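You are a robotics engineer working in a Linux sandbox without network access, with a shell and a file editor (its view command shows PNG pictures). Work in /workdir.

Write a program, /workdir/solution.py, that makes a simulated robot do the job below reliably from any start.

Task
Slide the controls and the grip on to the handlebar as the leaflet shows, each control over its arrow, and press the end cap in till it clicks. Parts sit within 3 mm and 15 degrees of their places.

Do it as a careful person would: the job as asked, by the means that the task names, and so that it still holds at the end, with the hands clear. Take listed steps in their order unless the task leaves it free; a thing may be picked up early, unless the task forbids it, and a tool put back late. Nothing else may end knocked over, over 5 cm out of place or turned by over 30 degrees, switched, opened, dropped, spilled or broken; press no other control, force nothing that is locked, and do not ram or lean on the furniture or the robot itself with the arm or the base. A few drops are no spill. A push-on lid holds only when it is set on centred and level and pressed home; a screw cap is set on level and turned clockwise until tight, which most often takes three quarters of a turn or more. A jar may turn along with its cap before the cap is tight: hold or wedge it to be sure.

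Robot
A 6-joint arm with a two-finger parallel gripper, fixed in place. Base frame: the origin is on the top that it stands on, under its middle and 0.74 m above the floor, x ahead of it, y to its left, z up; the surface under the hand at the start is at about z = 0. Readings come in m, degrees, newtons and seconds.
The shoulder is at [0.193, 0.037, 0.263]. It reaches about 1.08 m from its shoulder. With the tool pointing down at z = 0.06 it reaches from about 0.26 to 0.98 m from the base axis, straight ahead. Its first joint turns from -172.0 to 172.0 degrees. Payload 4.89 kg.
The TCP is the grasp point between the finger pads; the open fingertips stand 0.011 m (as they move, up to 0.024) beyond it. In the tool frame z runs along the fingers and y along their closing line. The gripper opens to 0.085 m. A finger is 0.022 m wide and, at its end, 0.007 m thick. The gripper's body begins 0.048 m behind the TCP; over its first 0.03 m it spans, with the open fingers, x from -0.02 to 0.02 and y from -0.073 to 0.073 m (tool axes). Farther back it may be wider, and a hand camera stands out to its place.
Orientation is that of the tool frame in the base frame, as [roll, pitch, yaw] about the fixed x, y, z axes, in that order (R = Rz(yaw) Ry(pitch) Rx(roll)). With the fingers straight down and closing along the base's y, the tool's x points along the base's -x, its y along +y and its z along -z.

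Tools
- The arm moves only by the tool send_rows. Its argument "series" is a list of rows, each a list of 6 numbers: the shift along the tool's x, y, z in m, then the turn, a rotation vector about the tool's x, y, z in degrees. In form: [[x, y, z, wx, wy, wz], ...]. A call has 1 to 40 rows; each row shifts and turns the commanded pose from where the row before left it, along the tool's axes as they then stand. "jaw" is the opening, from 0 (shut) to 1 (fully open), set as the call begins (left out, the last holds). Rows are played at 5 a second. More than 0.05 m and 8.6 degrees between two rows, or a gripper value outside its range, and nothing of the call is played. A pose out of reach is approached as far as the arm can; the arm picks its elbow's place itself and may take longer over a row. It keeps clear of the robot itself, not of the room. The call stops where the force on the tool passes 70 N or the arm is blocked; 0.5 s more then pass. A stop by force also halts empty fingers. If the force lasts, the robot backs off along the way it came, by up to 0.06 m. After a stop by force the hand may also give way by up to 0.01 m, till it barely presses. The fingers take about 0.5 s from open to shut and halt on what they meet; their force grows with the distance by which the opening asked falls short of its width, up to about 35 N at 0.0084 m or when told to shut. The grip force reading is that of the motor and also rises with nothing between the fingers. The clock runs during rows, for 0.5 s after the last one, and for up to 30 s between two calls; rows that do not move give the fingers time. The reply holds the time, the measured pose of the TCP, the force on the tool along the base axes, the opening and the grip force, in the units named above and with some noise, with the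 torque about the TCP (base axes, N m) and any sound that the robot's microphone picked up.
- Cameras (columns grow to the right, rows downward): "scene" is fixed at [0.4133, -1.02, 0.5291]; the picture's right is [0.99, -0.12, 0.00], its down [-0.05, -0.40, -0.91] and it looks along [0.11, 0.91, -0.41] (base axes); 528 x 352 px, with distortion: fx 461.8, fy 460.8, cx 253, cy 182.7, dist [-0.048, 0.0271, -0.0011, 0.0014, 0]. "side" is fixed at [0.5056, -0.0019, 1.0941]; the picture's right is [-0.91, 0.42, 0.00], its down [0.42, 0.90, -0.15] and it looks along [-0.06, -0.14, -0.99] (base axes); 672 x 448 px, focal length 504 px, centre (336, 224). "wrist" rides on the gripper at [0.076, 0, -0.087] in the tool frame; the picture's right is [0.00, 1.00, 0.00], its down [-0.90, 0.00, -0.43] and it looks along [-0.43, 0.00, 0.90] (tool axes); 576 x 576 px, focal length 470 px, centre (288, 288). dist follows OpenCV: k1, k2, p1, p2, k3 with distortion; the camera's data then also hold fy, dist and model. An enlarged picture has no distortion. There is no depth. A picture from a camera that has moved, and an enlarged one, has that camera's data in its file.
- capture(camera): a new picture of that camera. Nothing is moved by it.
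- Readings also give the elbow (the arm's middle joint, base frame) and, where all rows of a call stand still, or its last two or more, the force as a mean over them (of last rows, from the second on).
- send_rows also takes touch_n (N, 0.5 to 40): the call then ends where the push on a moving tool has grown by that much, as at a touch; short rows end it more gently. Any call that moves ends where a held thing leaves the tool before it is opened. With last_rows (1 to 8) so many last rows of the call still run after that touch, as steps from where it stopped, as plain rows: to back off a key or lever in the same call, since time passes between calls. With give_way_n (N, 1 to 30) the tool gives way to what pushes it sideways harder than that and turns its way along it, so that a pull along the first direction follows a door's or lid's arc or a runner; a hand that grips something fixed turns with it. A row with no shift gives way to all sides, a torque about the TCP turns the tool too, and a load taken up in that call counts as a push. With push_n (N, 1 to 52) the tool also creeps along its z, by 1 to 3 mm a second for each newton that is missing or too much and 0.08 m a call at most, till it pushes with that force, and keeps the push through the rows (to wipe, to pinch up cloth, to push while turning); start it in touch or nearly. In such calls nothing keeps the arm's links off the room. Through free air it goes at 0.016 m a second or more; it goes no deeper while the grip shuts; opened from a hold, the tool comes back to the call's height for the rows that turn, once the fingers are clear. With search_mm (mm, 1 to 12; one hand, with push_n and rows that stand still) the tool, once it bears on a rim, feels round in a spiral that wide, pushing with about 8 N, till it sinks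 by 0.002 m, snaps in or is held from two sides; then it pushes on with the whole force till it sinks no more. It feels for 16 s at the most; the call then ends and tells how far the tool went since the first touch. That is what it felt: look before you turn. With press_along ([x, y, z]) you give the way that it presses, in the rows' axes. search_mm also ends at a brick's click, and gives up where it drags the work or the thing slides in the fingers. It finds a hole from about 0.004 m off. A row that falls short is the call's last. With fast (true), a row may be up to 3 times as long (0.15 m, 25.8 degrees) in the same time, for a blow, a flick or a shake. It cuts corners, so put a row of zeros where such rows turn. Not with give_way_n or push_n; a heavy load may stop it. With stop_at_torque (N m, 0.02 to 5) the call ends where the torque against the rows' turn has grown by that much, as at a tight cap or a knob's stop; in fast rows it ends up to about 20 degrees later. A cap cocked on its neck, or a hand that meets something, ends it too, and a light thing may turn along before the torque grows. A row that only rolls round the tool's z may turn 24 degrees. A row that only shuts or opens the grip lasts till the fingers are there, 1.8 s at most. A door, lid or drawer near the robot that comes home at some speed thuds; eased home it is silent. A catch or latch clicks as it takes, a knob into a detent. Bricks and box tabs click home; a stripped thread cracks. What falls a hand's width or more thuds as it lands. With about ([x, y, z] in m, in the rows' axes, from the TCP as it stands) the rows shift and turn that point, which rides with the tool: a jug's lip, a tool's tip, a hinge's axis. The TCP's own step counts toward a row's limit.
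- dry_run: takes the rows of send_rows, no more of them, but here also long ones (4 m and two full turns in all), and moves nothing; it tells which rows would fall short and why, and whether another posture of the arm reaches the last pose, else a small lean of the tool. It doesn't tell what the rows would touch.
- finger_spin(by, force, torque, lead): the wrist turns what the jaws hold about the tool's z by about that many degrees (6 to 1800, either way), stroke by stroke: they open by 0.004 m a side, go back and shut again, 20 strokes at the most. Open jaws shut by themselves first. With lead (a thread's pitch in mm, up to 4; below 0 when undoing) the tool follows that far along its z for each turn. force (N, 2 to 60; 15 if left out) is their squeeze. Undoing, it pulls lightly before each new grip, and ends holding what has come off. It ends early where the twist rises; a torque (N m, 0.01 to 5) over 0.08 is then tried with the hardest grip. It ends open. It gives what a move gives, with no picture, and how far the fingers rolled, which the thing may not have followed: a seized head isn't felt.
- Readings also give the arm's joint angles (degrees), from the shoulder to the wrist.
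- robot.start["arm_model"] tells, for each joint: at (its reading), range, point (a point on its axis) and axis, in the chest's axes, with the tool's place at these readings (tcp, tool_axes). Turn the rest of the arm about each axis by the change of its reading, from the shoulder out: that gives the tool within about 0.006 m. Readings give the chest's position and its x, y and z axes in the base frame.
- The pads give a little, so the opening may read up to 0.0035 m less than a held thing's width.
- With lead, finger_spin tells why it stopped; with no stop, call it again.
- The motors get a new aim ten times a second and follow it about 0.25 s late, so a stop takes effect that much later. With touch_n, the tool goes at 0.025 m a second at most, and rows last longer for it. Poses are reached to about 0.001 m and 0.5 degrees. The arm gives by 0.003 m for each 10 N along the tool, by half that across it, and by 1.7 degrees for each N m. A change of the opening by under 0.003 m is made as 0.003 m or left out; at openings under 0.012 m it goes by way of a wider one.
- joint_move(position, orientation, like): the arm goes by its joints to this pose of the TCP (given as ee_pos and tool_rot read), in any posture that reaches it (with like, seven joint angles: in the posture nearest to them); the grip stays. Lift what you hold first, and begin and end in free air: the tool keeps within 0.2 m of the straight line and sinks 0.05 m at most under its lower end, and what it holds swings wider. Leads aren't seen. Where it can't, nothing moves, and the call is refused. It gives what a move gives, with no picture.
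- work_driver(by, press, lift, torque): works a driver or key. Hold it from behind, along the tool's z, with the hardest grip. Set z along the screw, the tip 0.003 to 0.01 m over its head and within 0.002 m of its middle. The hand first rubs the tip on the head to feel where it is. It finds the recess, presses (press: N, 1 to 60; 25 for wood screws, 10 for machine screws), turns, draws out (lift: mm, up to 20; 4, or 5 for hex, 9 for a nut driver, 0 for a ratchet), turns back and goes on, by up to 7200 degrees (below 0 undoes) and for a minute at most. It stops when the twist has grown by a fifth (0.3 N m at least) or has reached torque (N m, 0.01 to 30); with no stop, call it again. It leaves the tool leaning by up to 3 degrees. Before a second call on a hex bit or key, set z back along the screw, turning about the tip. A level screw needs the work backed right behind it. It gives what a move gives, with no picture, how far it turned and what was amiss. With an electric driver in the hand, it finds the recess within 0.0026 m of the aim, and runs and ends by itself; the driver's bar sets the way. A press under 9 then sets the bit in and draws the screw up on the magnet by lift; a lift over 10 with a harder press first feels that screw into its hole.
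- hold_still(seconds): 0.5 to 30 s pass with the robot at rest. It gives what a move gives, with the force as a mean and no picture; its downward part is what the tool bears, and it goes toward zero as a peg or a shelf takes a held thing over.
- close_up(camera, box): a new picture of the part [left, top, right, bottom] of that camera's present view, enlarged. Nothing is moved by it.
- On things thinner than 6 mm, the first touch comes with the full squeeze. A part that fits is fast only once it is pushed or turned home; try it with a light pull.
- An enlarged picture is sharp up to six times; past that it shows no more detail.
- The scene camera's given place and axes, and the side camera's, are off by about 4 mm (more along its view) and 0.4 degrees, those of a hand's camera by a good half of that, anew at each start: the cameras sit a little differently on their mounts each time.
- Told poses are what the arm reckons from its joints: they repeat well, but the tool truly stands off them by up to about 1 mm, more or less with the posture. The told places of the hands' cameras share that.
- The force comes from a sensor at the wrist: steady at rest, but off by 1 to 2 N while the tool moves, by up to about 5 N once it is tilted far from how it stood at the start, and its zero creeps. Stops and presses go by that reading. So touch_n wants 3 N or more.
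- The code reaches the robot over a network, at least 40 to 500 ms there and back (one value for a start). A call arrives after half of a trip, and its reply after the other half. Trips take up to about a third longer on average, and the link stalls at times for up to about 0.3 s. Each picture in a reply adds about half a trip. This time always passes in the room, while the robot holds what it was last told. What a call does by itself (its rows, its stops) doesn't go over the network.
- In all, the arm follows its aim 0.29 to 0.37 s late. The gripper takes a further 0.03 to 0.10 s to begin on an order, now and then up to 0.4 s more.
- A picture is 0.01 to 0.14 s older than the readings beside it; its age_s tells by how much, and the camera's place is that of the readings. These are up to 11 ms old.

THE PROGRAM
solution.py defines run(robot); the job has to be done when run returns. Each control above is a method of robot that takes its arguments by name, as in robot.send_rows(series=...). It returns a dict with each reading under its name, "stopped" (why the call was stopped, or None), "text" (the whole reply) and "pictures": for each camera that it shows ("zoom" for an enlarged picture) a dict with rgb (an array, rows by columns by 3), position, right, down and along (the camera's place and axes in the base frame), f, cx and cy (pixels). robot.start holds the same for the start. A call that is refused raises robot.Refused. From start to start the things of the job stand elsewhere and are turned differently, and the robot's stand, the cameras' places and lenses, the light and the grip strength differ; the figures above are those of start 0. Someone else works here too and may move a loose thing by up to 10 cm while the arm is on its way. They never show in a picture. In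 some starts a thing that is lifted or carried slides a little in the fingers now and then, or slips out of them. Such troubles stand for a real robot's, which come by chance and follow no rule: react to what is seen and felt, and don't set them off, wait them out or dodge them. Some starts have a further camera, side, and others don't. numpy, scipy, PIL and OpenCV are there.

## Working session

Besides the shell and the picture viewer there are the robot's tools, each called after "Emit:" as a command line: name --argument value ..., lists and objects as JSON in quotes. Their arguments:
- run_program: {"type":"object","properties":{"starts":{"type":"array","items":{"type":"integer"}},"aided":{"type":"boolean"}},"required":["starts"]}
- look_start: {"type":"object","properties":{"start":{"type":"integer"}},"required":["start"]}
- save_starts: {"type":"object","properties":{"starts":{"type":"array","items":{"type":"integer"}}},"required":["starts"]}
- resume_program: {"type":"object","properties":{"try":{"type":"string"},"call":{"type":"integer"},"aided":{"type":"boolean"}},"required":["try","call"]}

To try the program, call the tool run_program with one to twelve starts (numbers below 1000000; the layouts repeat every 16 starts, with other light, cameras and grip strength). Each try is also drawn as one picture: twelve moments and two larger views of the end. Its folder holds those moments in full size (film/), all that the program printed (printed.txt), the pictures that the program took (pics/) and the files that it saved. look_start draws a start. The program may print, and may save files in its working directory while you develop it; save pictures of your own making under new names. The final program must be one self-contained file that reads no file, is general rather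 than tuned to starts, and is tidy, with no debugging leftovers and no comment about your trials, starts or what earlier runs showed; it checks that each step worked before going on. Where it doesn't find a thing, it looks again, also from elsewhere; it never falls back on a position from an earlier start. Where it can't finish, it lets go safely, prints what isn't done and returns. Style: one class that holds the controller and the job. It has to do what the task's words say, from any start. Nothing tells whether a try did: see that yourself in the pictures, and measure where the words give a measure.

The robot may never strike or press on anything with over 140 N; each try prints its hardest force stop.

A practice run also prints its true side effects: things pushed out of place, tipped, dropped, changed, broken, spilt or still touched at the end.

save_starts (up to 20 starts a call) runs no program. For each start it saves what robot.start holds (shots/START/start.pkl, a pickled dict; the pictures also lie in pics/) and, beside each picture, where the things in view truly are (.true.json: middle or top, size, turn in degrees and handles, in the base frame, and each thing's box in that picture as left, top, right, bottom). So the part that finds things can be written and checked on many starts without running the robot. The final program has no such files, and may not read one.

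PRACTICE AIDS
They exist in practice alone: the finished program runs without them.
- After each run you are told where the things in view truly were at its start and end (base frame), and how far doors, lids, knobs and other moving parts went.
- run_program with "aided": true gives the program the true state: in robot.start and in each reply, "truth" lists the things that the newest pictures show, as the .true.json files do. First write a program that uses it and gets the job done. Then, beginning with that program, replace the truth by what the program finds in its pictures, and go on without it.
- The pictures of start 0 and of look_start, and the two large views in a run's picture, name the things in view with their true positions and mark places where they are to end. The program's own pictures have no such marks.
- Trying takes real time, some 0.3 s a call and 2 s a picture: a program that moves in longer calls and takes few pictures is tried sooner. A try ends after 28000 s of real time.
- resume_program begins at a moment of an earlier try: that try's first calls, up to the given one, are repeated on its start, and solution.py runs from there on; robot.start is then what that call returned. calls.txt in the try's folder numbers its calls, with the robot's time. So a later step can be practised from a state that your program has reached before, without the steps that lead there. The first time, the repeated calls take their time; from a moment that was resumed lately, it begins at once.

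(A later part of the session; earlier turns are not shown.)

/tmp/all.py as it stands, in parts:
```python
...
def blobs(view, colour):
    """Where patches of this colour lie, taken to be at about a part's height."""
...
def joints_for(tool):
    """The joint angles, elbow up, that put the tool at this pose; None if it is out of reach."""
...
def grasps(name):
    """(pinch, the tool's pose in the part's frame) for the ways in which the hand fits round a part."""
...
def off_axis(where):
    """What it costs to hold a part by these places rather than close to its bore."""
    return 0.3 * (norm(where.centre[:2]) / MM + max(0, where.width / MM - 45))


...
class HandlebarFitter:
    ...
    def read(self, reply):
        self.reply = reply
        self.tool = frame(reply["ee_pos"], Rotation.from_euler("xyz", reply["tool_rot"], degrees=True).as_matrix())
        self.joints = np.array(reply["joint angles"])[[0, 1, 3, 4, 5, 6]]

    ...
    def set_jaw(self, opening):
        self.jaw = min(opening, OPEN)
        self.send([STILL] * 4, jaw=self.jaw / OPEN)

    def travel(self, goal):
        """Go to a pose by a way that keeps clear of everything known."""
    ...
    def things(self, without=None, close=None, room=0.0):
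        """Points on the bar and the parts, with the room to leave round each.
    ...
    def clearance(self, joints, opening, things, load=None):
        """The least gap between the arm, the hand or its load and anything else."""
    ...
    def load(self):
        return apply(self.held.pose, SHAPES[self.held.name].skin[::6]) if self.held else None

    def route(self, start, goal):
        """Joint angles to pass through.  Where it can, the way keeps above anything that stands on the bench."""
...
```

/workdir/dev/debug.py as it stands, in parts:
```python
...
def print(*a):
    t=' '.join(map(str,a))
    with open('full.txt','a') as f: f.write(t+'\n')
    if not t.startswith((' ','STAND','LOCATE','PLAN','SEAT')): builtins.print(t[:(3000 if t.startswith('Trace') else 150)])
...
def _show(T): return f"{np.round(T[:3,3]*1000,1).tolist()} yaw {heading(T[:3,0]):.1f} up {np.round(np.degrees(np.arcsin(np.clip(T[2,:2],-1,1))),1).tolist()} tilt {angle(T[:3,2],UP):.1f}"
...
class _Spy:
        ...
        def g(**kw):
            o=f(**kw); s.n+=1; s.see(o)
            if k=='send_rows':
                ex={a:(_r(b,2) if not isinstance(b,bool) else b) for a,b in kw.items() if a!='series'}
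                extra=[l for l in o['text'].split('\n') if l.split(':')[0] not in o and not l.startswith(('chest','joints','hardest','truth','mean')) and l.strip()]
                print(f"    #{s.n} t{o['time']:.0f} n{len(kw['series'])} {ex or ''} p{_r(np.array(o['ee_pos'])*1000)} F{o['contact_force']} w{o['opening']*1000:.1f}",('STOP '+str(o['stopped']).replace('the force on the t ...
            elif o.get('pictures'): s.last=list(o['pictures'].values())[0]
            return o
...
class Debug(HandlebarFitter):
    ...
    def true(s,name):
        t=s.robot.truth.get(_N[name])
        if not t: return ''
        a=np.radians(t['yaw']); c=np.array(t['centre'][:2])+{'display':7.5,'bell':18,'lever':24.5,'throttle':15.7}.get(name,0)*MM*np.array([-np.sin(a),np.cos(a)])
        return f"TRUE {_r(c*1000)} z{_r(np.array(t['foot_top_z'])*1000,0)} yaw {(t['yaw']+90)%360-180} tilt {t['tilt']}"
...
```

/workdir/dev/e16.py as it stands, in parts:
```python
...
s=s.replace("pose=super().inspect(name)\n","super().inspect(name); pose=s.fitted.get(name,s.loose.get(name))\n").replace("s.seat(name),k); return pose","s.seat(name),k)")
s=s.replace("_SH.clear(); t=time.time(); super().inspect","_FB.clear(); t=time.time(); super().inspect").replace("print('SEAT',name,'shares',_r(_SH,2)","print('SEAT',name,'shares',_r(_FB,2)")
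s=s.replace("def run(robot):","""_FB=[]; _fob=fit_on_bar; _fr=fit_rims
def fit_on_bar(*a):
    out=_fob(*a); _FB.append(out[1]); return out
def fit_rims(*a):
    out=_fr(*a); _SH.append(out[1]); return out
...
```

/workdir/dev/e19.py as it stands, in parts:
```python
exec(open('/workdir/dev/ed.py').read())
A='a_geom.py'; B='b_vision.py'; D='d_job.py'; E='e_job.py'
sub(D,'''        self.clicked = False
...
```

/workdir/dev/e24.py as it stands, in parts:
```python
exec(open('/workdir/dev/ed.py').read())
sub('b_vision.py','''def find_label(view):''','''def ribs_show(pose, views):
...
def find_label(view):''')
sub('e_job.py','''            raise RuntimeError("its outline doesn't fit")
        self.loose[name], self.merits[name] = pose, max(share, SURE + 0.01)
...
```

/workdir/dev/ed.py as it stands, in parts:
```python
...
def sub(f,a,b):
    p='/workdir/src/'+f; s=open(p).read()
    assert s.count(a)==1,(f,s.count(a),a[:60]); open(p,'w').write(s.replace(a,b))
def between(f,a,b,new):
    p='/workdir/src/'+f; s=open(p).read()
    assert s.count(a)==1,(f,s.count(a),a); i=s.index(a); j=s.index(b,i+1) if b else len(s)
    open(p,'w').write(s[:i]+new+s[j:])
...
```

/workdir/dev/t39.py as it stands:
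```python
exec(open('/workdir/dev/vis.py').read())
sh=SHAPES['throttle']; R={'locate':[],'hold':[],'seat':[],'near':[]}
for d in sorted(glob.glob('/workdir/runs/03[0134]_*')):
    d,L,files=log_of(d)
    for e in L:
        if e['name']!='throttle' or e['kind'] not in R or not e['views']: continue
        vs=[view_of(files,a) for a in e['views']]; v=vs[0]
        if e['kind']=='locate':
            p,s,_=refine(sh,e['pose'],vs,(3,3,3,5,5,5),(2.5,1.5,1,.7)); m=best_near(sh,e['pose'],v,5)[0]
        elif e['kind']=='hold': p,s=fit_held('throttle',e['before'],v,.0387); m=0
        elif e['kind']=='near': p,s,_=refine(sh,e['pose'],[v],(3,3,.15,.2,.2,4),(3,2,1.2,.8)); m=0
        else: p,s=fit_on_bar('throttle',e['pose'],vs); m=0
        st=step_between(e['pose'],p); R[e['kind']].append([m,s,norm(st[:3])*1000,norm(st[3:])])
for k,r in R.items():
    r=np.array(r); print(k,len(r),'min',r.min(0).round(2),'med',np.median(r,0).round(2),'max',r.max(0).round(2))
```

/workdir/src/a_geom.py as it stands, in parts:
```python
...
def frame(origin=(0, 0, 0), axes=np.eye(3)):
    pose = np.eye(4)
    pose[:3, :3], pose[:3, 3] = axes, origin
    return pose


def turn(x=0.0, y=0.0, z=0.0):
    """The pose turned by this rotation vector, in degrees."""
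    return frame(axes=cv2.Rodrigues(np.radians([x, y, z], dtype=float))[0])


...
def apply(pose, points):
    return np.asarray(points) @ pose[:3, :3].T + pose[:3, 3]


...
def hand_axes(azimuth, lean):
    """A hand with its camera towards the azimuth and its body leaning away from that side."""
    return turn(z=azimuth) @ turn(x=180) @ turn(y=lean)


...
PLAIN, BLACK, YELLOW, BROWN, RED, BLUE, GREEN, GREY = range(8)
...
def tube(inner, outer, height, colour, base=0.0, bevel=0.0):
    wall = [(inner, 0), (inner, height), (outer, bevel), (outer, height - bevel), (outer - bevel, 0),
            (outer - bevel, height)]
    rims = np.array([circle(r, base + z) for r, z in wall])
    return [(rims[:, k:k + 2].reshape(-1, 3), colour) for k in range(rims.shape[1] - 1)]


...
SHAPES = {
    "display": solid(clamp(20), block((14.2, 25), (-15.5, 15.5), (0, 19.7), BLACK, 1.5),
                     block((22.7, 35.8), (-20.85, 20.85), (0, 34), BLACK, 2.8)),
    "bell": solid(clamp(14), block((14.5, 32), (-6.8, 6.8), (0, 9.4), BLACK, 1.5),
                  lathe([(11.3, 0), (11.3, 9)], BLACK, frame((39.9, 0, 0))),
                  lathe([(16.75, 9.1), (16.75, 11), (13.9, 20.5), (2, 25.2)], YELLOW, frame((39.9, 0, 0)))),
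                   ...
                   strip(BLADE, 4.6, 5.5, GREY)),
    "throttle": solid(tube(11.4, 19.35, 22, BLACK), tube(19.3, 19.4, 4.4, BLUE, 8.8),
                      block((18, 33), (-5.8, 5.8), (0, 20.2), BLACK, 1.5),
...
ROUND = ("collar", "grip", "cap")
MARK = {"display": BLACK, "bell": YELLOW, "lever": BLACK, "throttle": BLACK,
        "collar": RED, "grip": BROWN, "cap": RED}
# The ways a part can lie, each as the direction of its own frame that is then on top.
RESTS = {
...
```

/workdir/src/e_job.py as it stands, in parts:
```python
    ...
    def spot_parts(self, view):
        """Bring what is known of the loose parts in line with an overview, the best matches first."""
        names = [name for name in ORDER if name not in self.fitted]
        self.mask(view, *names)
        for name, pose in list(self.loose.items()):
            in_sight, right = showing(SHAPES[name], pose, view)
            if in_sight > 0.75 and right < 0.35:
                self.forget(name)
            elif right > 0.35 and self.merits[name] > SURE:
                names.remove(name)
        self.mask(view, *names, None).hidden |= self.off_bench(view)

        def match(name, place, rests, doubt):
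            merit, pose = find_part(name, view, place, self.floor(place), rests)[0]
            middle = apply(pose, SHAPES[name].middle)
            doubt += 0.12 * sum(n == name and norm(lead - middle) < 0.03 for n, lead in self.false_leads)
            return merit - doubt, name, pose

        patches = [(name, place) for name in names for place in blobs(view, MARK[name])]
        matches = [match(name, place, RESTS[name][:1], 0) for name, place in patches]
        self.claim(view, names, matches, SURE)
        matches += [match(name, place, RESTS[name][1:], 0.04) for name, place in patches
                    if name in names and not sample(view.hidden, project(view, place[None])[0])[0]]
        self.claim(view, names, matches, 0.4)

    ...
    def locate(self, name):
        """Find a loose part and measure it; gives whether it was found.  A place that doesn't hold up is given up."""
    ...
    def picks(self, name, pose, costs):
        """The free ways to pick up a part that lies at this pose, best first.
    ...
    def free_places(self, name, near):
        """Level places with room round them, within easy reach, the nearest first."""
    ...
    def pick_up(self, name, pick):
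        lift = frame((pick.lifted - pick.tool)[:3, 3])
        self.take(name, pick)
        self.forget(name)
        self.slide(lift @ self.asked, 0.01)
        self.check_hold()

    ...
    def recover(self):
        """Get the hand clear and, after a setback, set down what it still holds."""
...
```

View /workdir/pics/a.png

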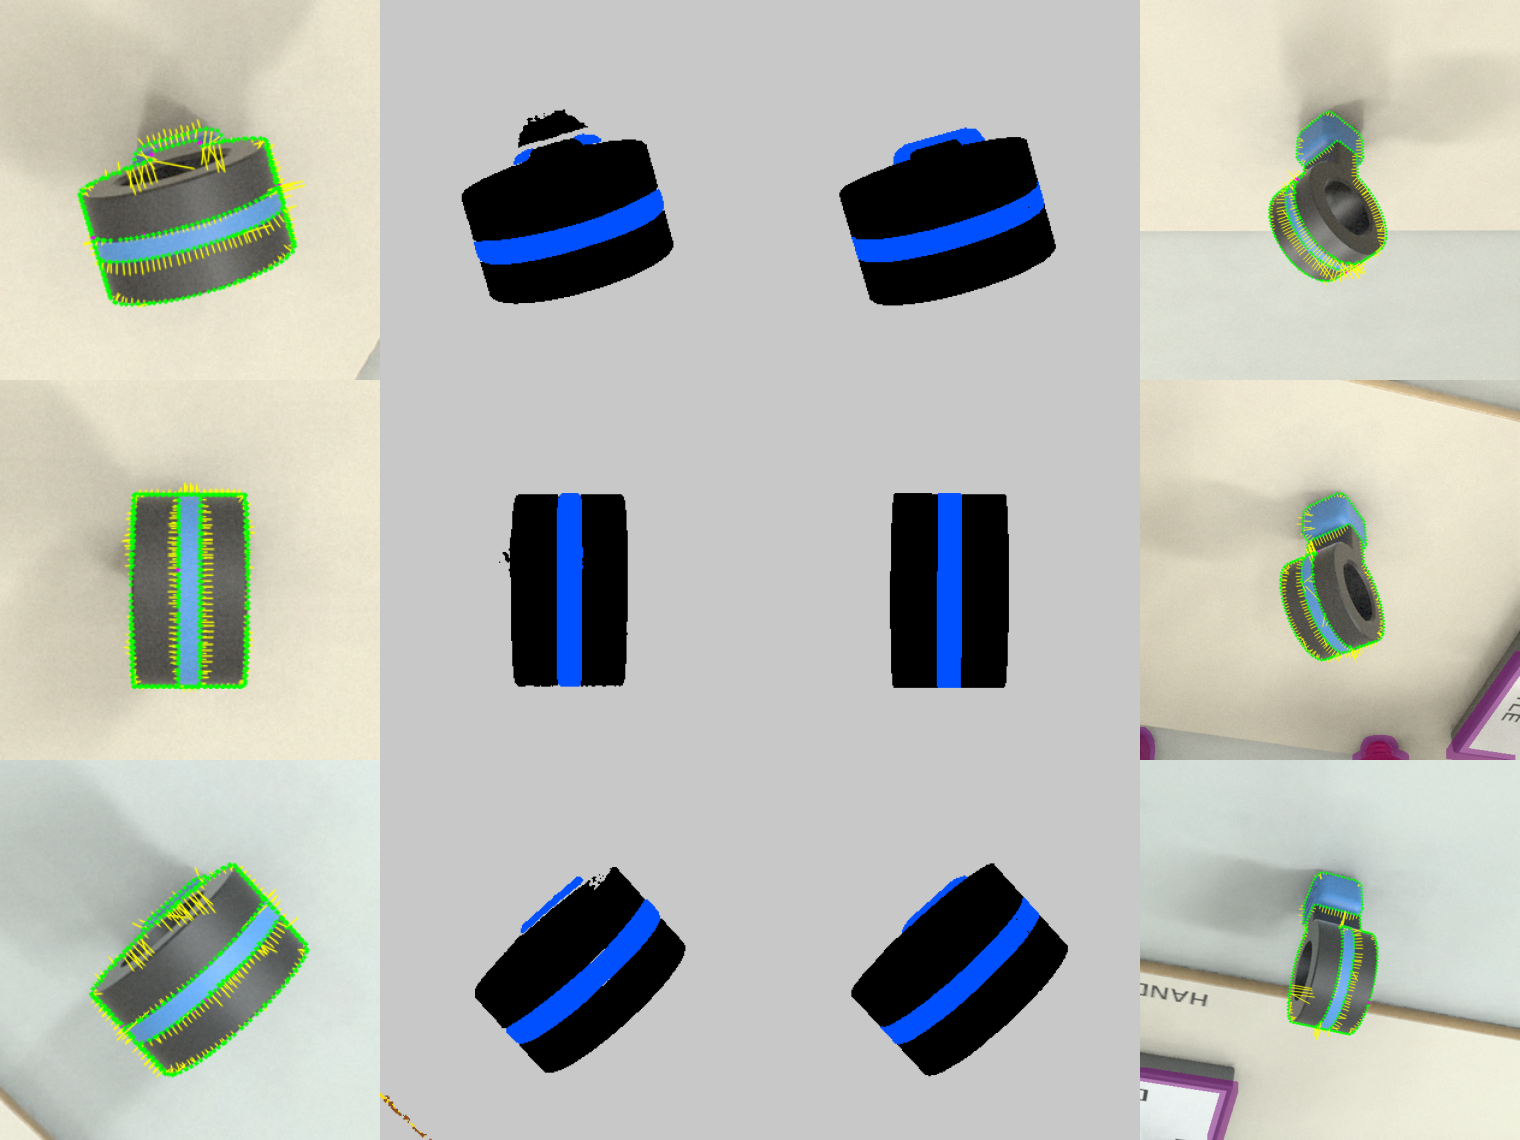

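```bash
cd /workdir; python3 - <<'E'
exec(open('/workdir/dev/ed.py').read())
sub('a_geom.py','tube(19.3, 19.4, 4.4, BLUE, 8.8)','tube(19.3, 19.4, 4.9, BLUE, 8.55)')
between('a_geom.py','MARK = {','# The ways a part can lie','''MARKS = {"display": [BLACK], "bell": [YELLOW, BLACK], "lever": [BLACK], "throttle": [BLUE, BLACK],
         "collar": [RED], "grip": [BROWN], "cap": [RED]}
''')
sub('e_job.py','patches = [(name, place) for name in names for place in blobs(view, MARK[name])]','patches = [(name, place) for name in names for colour in MARKS[name] for place in blobs(view, colour)]')
E
sed -i "s/st=step_between(e\['pose'\],p); /st=step_between(e['pose'],p); norm(st[:3])>.003 and print(d,e['kind'],round(s,2),st.round(3)); /" dev/t39.py; python3 dev/t39.py
cat > dev/r3.py <<'E'
# practice only: tumble each part a few times before fitting it
_rng=np.random.default_rng()
def fit(s,name,_fit=Debug.fit):
    for k in range({'grip':0,'collar':1,'cap':2}.get(name,3)*(name not in s.fitted)):
        try:
            s.recover()
            if not s.locate(name): print('NOT FOUND',name,s.true(name)); continue
            pick=next(s.picks(name,s.loose[name],{n:off_axis(g[0]) for n,g in enumerate(grasps(name))}))
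            s.pick_up(name,pick)
            places=s.free_places(name,apply(s.kit,(.15,-.17,0))); place=places[0]; best=None
            for _ in range(400):
                tool=hand_axes(_rng.uniform(0,360),_rng.uniform(-75,75))@turn(x=_rng.uniform(-40,40)); T=tool@s.held.pose
                mid=apply(T,SHAPES[name].middle); low=apply(T,SHAPES[name].corners)[:,2].min()
                tool=frame((place[0]-mid[0],place[1]-mid[1],_rng.uniform(.05,.08)-low))@tool; score=T[2,2]+_rng.uniform(0,1.2)
                if (best is None or score<best[0]) and s.clearance(joints_for(tool),s.held.width+.01,s.things(),s.load())>.02 and s.route(s.joints,joints_for(tool)): best=(score,tool)
            s.travel(best[1]); print('DROP',name,_show(s.tool@s.held.pose)); s.set_jaw(s.held.width+.012); s.set_jaw(0)
        except (RuntimeError,StopIteration,TypeError) as e: print('setup',name,repr(e))
    _fit(s,name)
Debug.fit=fit
E
bash dev/build.sh dev/r3.py
```

```text
/workdir/runs/031_start31 hold 0.76 [ 2.000e-03 -2.000e-03 -2.200e-02 -4.411e+00 -5.247e+00  2.108e+00]
/workdir/runs/033_start38 hold 0.69 [-4.0000e-03  0.0000e+00 -2.0000e-03  8.3300e-01  1.1125e+01  1.3120e+00]
/workdir/runs/034_start40 hold 0.7 [-3.000e-03  0.000e+00 -1.000e-03  3.700e-02  8.011e+00 -8.860e-01]
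/workdir/runs/034_start41 seat 0.02 [ 1.000e-03 -1.000e-03 -3.000e-03  1.970e-01 -4.500e-02  2.758e+00]
locate 36 min [0.6  0.61 0.1  0.06] med [0.84 0.67 0.29 0.54] max [0.89 0.88 0.86 2.63]
hold 49 min [0.   0.67 0.01 0.02] med [0.   0.83 0.1  0.3 ] max [ 0.    0.98 22.08 11.23]
seat 46 min [0.   0.01 0.09 0.08] med [0.   0.82 0.33 0.86] max [0.   0.85 3.24 7.21]
near 34 min [0.   0.58 0.15 0.1 ] med [0.   0.69 0.56 0.26] max [0.   0.9  1.18 1.2 ]
1954 solution.py
```

Emit:
run_program --starts '[42,43,44,45]' --aided true

```text
start 42: the program ran to its end; ended at 886 s after 317 calls; force stops 0; side effects: cockpit display on the floor; picture: runs/035_start42/film.png
truly, at the start (base frame, m): clip-on display middle [0.307, -0.318, 0.026], turned -59.0 degrees; bike bell middle [0.179, -0.537, 0.018], turned -60.0 degrees; cut-out brake lever middle [0.314, -0.169, 0.073], turned -97.0 degrees; blue paddle throttle middle [0.182, -0.758, 0.016], turned 152.0 degrees; grip collar middle [0.429, -0.33, 0.014], turned -115.0 degrees; rubber grip middle [0.304, -0.59, 0.054], turned 164.0 degrees; bar end cap middle [0.361, -0.654, 0.021], turned -85.0 degrees; handlebar leaflet middle [0.575, -0.16, 0.133], turned -92.0 degrees; handlebar stand middle [0.335, -0.46, 0.118], turned -90.0 degrees; handlebar kit board middle [0.325, -0.46, 0.005], turned -90.0 degrees
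truly, at the end (base frame, m): clip-on display middle [-0.411, -0.371, -0.723], turned 66.0 degrees; bike bell middle [0.179, -0.537, 0.018], turned -60.0 degrees; cut-out brake lever middle [0.314, -0.169, 0.073], turned -97.0 degrees; blue paddle throttle middle [0.182, -0.758, 0.016], turned 152.0 degrees; grip collar middle [0.429, -0.33, 0.014], turned -115.0 degrees; rubber grip middle [0.304, -0.59, 0.054], turned 164.0 degrees; bar end cap middle [0.361, -0.654, 0.021], turned -85.0 degrees; handlebar stand middle [0.335, -0.46, 0.118], turned -90.0 degrees; handlebar leaflet middle [0.575, -0.16, 0.133], turned -92.0 degrees; handlebar kit board middle [0.325, -0.46, 0.005], turned -90.0 degrees
setup display RuntimeError("it isn't where it was")
DROP display [17.9, -633.8, 91.0] yaw 121.9 up [74.7, 2.3] tilt 74.9
NOT FOUND display TRUE [-417.9, -367.9] z[-750.0, -696.0] yaw -24.0 tilt 90
Not done: the display isn't at its place: it isn't to be seen; not on the bar: display, bell, lever, throttle, collar, grip, cap
END real 1034 cpu 290 calls 317 pictures 154 sim 884.9

start 43: the program ran to its end; ended at 750 s after 291 calls; force stops 0; side effects: cockpit display on the floor; picture: runs/035_start43/film.png
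truly, at the start (base frame, m): clip-on display middle [0.453, 0.071, 0.026], turned 84.0 degrees; bike bell middle [0.472, -0.291, 0.013], turned 40.0 degrees; cut-out brake lever middle [0.325, -0.01, 0.073], turned 90.0 degrees; blue paddle throttle middle [0.658, -0.416, 0.02], turned 5.0 degrees; grip collar middle [0.501, 0.019, 0.014], turned -46.0 degrees; rubber grip middle [0.738, -0.313, 0.054], turned -127.0 degrees; bar end cap middle [0.662, -0.055, 0.012], turned 100.0 degrees; handlebar leaflet middle [0.544, 0.195, 0.133], turned -43.0 degrees
truly, at the end (base frame, m): clip-on display middle [0.084, -0.493, -0.723], turned 10.0 degrees; bike bell middle [0.472, -0.291, 0.013], turned 40.0 degrees; cut-out brake lever middle [0.325, -0.01, 0.073], turned 90.0 degrees; blue paddle throttle middle [0.658, -0.416, 0.02], turned 5.0 degrees; grip collar middle [0.501, 0.019, 0.014], turned -46.0 degrees; rubber grip middle [0.738, -0.313, 0.054], turned -127.0 degrees; bar end cap middle [0.662, -0.055, 0.012], turned 100.0 degrees; handlebar stand middle [0.562, -0.159, 0.118], turned -45.0 degrees; handlebar leaflet middle [0.544, 0.195, 0.133], turned -43.0 degrees; handlebar kit board middle [0.555, -0.166, 0.005], turned -45.0 degrees
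DROP display [456.7, -472.3, 91.2] yaw 7.4 up [68.8, 12.6] tilt 73.3
DROP display [447.7, -490.6, 98.3] yaw 75.4 up [-3.4, 1.2] tilt 176.3
NOT FOUND display TRUE [82.7, -485.6] z[-750.0, -696.0] yaw -80.0 tilt 90
Not done: the display isn't at its place: it isn't to be seen; not on the bar: display, bell, lever, throttle, collar, grip, cap
END real 851 cpu 194 calls 291 pictures 138 sim 749.7

start 44: the program ran to its end; ended at 1079 s after 371 calls; force stops 0; side effects: none; picture: runs/035_start44/film.png
truly, at the start (base frame, m): clip-on display middle [0.257, -0.188, 0.024], turned 119.0 degrees; bike bell middle [0.196, -0.657, 0.022], turned 171.0 degrees; cut-out brake lever middle [0.289, -0.268, 0.073], turned 76.0 degrees; blue paddle throttle middle [0.139, -0.819, 0.011], turned 48.0 degrees; grip collar middle [0.41, -0.509, 0.01], turned -52.0 degrees; rubber grip middle [0.359, -0.777, 0.054], turned -147.0 degrees; bar end cap middle [0.428, -0.725, 0.012], turned -171.0 degrees; handlebar stand middle [0.285, -0.51, 0.118], turned -90.0 degrees; handlebar kit board middle [0.275, -0.51, 0.005], turned -90.0 degrees
truly, at the end (base frame, m): clip-on display middle [-0.057, -0.658, 0.029], turned -54.0 degrees; bike bell middle [0.196, -0.657, 0.022], turned 171.0 degrees; cut-out brake lever middle [0.289, -0.268, 0.073], turned 76.0 degrees; blue paddle throttle middle [0.139, -0.819, 0.011], turned 48.0 degrees; grip collar middle [0.41, -0.509, 0.01], turned -52.0 degrees; rubber grip middle [0.359, -0.777, 0.054], turned -147.0 degrees; bar end cap middle [0.428, -0.725, 0.012], turned -171.0 degrees; handlebar stand middle [0.285, -0.51, 0.118], turned -90.0 degrees; handlebar leaflet middle [0.521, -0.252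, 0.133], turned -88.0 degrees; handlebar kit board middle [0.275, -0.51, 0.005], turned -90.0 degrees
DROP display [28.4, -617.4, 89.5] yaw 44.5 up [87.3, -1.0] tilt 92.6
DROP display [51.1, -590.6, 111.5] yaw -125.4 up [-68.9, 8.4] tilt 70.8
setup display RuntimeError("the camera can't get a view")
display: the camera can't get a view
display: the camera can't get a view
display: the camera can't get a view
display: the camera can't get a view
display: the camera can't get a view
display: the camera can't get a view
display: the camera can't get a view
display: the camera can't get a view
display: the camera can't get a view
display: the camera can't get a view
display: the camera can't get a view
display: the camera can't get a view
display: the camera can't get a view
display: the camera can't get a view
display: the camera can't get a view
display: the camera can't get a view
Not done: the display isn't at its place: it isn't to be seen; not on the bar: display, bell, lever, throttle, collar, grip, cap
END real 1196 cpu 297 calls 371 pictures 178 sim 1078.5

start 45: the program ran to its end; ended at 946 s after 325 calls; force stops 0; side effects: cockpit display on the floor; picture: runs/035_start45/film.png
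truly, at the start (base frame, m): clip-on display middle [0.621, -0.261, 0.026], turned -80.0 degrees; bike bell middle [0.419, -0.166, 0.013], turned -1.0 degrees; cut-out brake lever middle [0.705, -0.41, 0.073], turned 144.0 degrees; blue paddle throttle middle [0.178, -0.199, 0.018], turned -110.0 degrees; grip collar middle [0.6, -0.364, 0.014], turned -29.0 degrees; rubber grip middle [0.185, -0.349, 0.054], turned -15.0 degrees; bar end cap middle [0.357, -0.529, 0.012], turned 121.0 degrees; handlebar stand middle [0.44, -0.335, 0.118], turned -180.0 degrees; handlebar kit board middle [0.44, -0.325, 0.004], turned -180.0 degrees
truly, at the end (base frame, m): clip-on display middle [0.406, -0.124, -0.723], turned -118.0 degrees; bike bell middle [0.419, -0.166, 0.013], turned -1.0 degrees; cut-out brake lever middle [0.705, -0.41, 0.073], turned 144.0 degrees; blue paddle throttle middle [0.178, -0.199, 0.018], turned -110.0 degrees; grip collar middle [0.6, -0.364, 0.014], turned -29.0 degrees; rubber grip middle [0.185, -0.349, 0.054], turned -16.0 degrees; bar end cap middle [0.357, -0.529, 0.012], turned 121.0 degrees; handlebar stand middle [0.44, -0.335, 0.118], turned 180.0 degrees; handlebar kit board middle [0.44, -0.325, 0.004], turned 180.0 degrees
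DROP display [551.7, -45.4, 116.3] yaw 93.5 up [-55.0, 12.4] tilt 122.1
DROP display [568.6, -45.6, 74.8] yaw 83.2 up [65.7, -13.7] tilt 70.3
DROP display [559.5, -55.9, 115.8] yaw 174.1 up [-19.5, 6.4] tilt 159.4
Not done: the display isn't at its place: it isn't to be seen; not on the bar: display, bell, lever, throttle, collar, grip, cap
END real 1088 cpu 302 calls 325 pictures 152 sim 945.6
```

```bash
cd /workdir; wc -l src/*; cat dev/build.sh; cat src/a_geom.py
```

```text
  200 src/a_geom.py
  326 src/b_vision.py
  197 src/c_arm.py
  387 src/d_job.py
  713 src/e_job.py
 1823 total
#!/bin/bash
cd /workdir; cat src/[a-y]_*.py > solution.py; [ "$1" != final ] && cat dev/debug.py $1 >> solution.py; python3 -c "import ast;ast.parse(open('/workdir/solution.py').read())"; wc -l solution.py
"""Fit the handlebar kit: display, bell, brake lever, throttle, collar, grip and end cap.

Poses are 4x4 matrices in metres; shapes are written in millimetres.  A part's frame has its
origin in the middle of its bore's lower end, z along the bore and x towards its body.  The
stand's frame lies on the table under the bar, with x along the THROTTLE arrow.
"""
import collections
import functools
import heapq
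import itertools
from types import SimpleNamespace

import cv2
import numpy as np
from numpy.linalg import inv, norm
from scipy.optimize import minimize
from scipy.spatial import ConvexHull, cKDTree
from scipy.spatial.transform import Rotation

MM = 0.001
UP = np.array([0.0, 0.0, 1.0])


# ------------------------------------------------------------------------------------ poses

def frame(origin=(0, 0, 0), axes=np.eye(3)):
    pose = np.eye(4)
    pose[:3, :3], pose[:3, 3] = axes, origin
    return pose


def turn(x=0.0, y=0.0, z=0.0):
    """The pose turned by this rotation vector, in degrees."""
    return frame(axes=cv2.Rodrigues(np.radians([x, y, z], dtype=float))[0])


def twist(step):
    """The pose of a shift (m) and a rotation vector (degrees), as in a row."""
    return frame(step[:3]) @ turn(*step[3:6])


def step_between(start, end):
    """The shift and the rotation vector from one pose to another, in the first one's axes."""
    change = inv(start) @ end
    return np.r_[change[:3, 3], Rotation.from_matrix(change[:3, :3]).as_rotvec(degrees=True)]


def apply(pose, points):
    return np.asarray(points) @ pose[:3, :3].T + pose[:3, 3]


def raised(pose, height):
    return frame(height * UP) @ pose


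def heading(vector):
    return np.degrees(np.arctan2(vector[1], vector[0]))


def angle(a, b):
    return np.degrees(np.arccos(np.clip(np.dot(a, b) / (norm(a) * norm(b)), -1, 1)))


def swing(a, b):
    """The shortest turn that takes direction a to direction b."""
    axis = np.cross(a, b)
    return turn(*angle(a, b) * (axis / norm(axis) if norm(axis) > 1e-9 else np.array([0, 1, 0])))


def hand_axes(azimuth, lean):
    """A hand with its camera towards the azimuth and its body leaning away from that side."""
    return turn(z=azimuth) @ turn(x=180) @ turn(y=lean)


# ----------------------------------------------------------------------------------- shapes

PLAIN, BLACK, YELLOW, BROWN, RED, BLUE, GREEN, GREY = range(8)
FAMILY = np.array([PLAIN, BLACK, RED, RED, RED, BLUE, GREEN, GREY])


def block(x, y, z, colour, bevel=0.0):
    """A box with rounded edges, as a list of one convex piece."""
    ball = np.array([d for d in itertools.product((-1, 0, 1), repeat=3) if any(d)], float)
    ball *= bevel / norm(ball, axis=1, keepdims=True)
    core = itertools.product(*[(low + bevel, high - bevel) for low, high in (x, y, z)])
    return [(np.concatenate([corner + ball for corner in core]), colour)]


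def circle(radius, z, count=32):
    around = np.linspace(0, 2 * np.pi, count + 1)
    return np.c_[radius * np.cos(around), radius * np.sin(around), np.full(count + 1, z)]


def lathe(profile, colour, place=np.eye(4)):
    """A convex body of revolution from (radius, height) pairs."""
    return [(apply(place, np.concatenate([circle(r, z) for r, z in profile])), colour)]


def tube(inner, outer, height, colour, base=0.0, bevel=0.0):
    wall = [(inner, 0), (inner, height), (outer, bevel), (outer, height - bevel), (outer - bevel, 0),
            (outer - bevel, height)]
    rims = np.array([circle(r, base + z) for r, z in wall])
    return [(rims[:, k:k + 2].reshape(-1, 3), colour) for k in range(rims.shape[1] - 1)]


def strip(path, half_x, half_y, colour):
    """A bent bar along (x, z) points."""
    cuts = [[(x + a, b, z) for a in (-half_x, half_x) for b in (-half_y, half_y)] for x, z in path]
    return [(np.array(low + high, float), colour) for low, high in zip(cuts, cuts[1:])]


def solid(*groups, spacing=2.5):
    """Join convex pieces into a shape with corners for drawing and skin points for touching."""
    corners, colours, skin = [], [], []
    for points, colour in itertools.chain(*groups):
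        points = np.unique(np.round(points, 3), axis=0)
        hull = ConvexHull(points)
        corners.append(points[hull.vertices] * MM)
        colours.append(colour)
        for a, b, c in points[hull.simplices]:
            n = int(max(norm(b - a), norm(c - a), norm(c - b)) / spacing) + 1
            i, j = np.triu_indices(n + 1)
            skin.append(a + np.outer(i / n, b - a) + np.outer(1 - j / n, c - a))
    skin = np.concatenate(skin)
    skin = skin[np.unique(np.round(skin / spacing), axis=0, return_index=True)[1]] * MM
    ends = np.cumsum([0] + [len(c) for c in corners])
    coloured = np.concatenate([c for c, colour in zip(corners, colours) if colour != GREY] or corners)
    return SimpleNamespace(
        corners=np.concatenate(corners), spans=list(zip(ends, ends[1:])), colours=colours,
        centres=np.array([c.mean(0) for c in corners]), skin=skin,
        middle=(coloured.min(0) + coloured.max(0)) / 2, radius=norm(np.ptp(coloured, axis=0)) / 2)


def squashed(shape, share):
    """The shape as it looks when it is pressed to this share of its width along y."""
    return SimpleNamespace(**{**vars(shape), "corners": shape.corners * (1, share, 1)})


def clamp(height):
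    """The clamp ring that three of the controls share, with its screw lug."""
    return tube(11.4, 15.4, height, BLACK) + block((-21.3, -14), (-4.85, 4.85), (0.9, height - 0.9), BLACK, 1)


def arrow(azimuth, colour):
    """One quarter of the stand's label: an arrow and the dark border beyond it."""
    z = (22, 22.1)
    flat = [(x, y, level) for x, y in ((25.4, -15.2), (25.4, 15.2), (46.75, 0)) for level in z]
    pieces = [(np.array(flat), colour)] + block((70.4, 72), (-72, 72), z, BLACK) + block((72, 73), (-73, 73), z, GREY)
    return [(apply(turn(z=azimuth), points), shade) for points, shade in pieces]


BLADE = [(49, 20), (55, 30), (56.5, 40), (55.3, 50), (53.3, 60), (52, 78), (53, 90), (55.5, 100), (63, 122), (64, 129)]
SHAPES = {
    "display": solid(clamp(20), block((14.2, 25), (-15.5, 15.5), (0, 19.7), BLACK, 1.5),
                     block((22.7, 35.8), (-20.85, 20.85), (0, 34), BLACK, 2.8)),
    "bell": solid(clamp(14), block((14.5, 32), (-6.8, 6.8), (0, 9.4), BLACK, 1.5),
                  lathe([(11.3, 0), (11.3, 9)], BLACK, frame((39.9, 0, 0))),
                  lathe([(16.75, 9.1), (16.75, 11), (13.9, 20.5), (2, 25.2)], YELLOW, frame((39.9, 0, 0)))),
    "lever": solid(clamp(20), block((14.5, 55.4), (-7.55, 7.55), (0, 19.8), BLACK, 1.5),
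                   lathe([(4.7, 7), (4.7, 19.6)], YELLOW, frame((27.9, 0, 10.4)) @ turn(x=-90)),
                   strip(BLADE, 4.6, 5.5, GREY)),
    "throttle": solid(tube(11.4, 19.35, 22, BLACK), tube(19.3, 19.4, 4.9, BLUE, 8.55),
                      block((18, 33), (-5.8, 5.8), (0, 20.2), BLACK, 1.5),
                      block((31.2, 49.7), (-10.8, 10.8), (0, 20.5), BLUE, 3.6)),
    "collar": solid(tube(11.4, 17.4, 10, RED, bevel=0.7)),
    "grip": solid(lathe([(16.3, 0), (16.3, 5)], BROWN), lathe([(15.6, 5), (15.6, 84)], BROWN),
                  lathe([(16.3, 84), (16.3, 90)], BROWN),
                  lathe([(11.4, -0.02), (11.4, 0)], BLACK), lathe([(11.4, 90), (11.4, 90.02)], BLACK)),
    "cap": solid(lathe([(7, 0), (8.3, 3), (8.3, 14)], RED), lathe([(15.95, 14), (15.95, 21.8), (14, 24)], RED)),
}
# The polished walls of the red parts mirror what is round them, so close views go by their faces alone.
FACES = {
    **SHAPES,
    "collar": solid(tube(11.4, 17.2, 0.1, RED), tube(11.4, 17.4, 9.2, GREY, 0.4), tube(11.4, 17.2, 0.1, RED, 9.9)),
    "cap": solid(lathe([(7, 0), (8.3, 3), (8.3, 14)], RED), lathe([(15.95, 14), (15.95, 14.1)], RED),
                 lathe([(15.95, 14.1), (15.95, 21.8)], GREY), lathe([(15.95, 21.8), (14, 24)], RED)),
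}
# The rims round their top faces, as (radius, height), the sharper one first.
RIMS = {"collar": [(11.5, 10), (17.35, 9.8)], "cap": [(14, 24), (16, 22)]}
ARROWS = {BLUE: 0, BLACK: 90, YELLOW: 180, GREEN: 270}
BAR = solid(lathe([(21, 22), (21, 49)], GREY), lathe([(11.1, 49), (11.1, 226)], GREY))
LABEL = solid(*[arrow(azimuth, colour) for colour, azimuth in ARROWS.items()], spacing=50)
BORE = solid(lathe([(8.9, 225.95), (8.9, 226)], BLACK))
LABEL_TOP = 22 * MM
BAR_TOP = 226 * MM
ROUND = ("collar", "grip", "cap")
MARKS = {"display": [BLACK], "bell": [YELLOW, BLACK], "lever": [BLACK], "throttle": [BLUE, BLACK],
         "collar": [RED], "grip": [BROWN], "cap": [RED]}
# The ways a part can lie, each as the direction of its own frame that is then on top.
RESTS = {
    "display": [(0, 0, 1), (-1, 0, 0), (0.2, 1, 0), (0.2, -1, 0), (0.33, 0, -1), (1, 0, 0)],
    "bell": [(0, 0, 1), (0.17, 0, -1), (0, 1, -0.27), (0, -1, -0.27), (-0.1, 1, 0.6), (-0.1, -1, 0.6)],
    "lever": [(0, 0, 1), (-0.1, 1, 0), (0, -1, -0.13), (-0.42, -1, 0), (-1, 0, 0.15), (1, 0, -0.73)],
    "throttle": [(0, 0, 1), (0, 0, -1), (-0.17, 1, 0), (-0.17, -1, 0), (-1, 0, 0)],
    "collar": [(0, 0, 1), (1, 0, 0)],
    "grip": [(0, 0, 1), (1, 0, 0)],
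    "cap": [(0, 0, 1), (0, 0, -1), (1, 0, 0), (1, 0, 0.67)],
}
# Set down on its ring's edge like this, a part tips over on to its foot.
TIPPING = (1, 0, 0.4)
```

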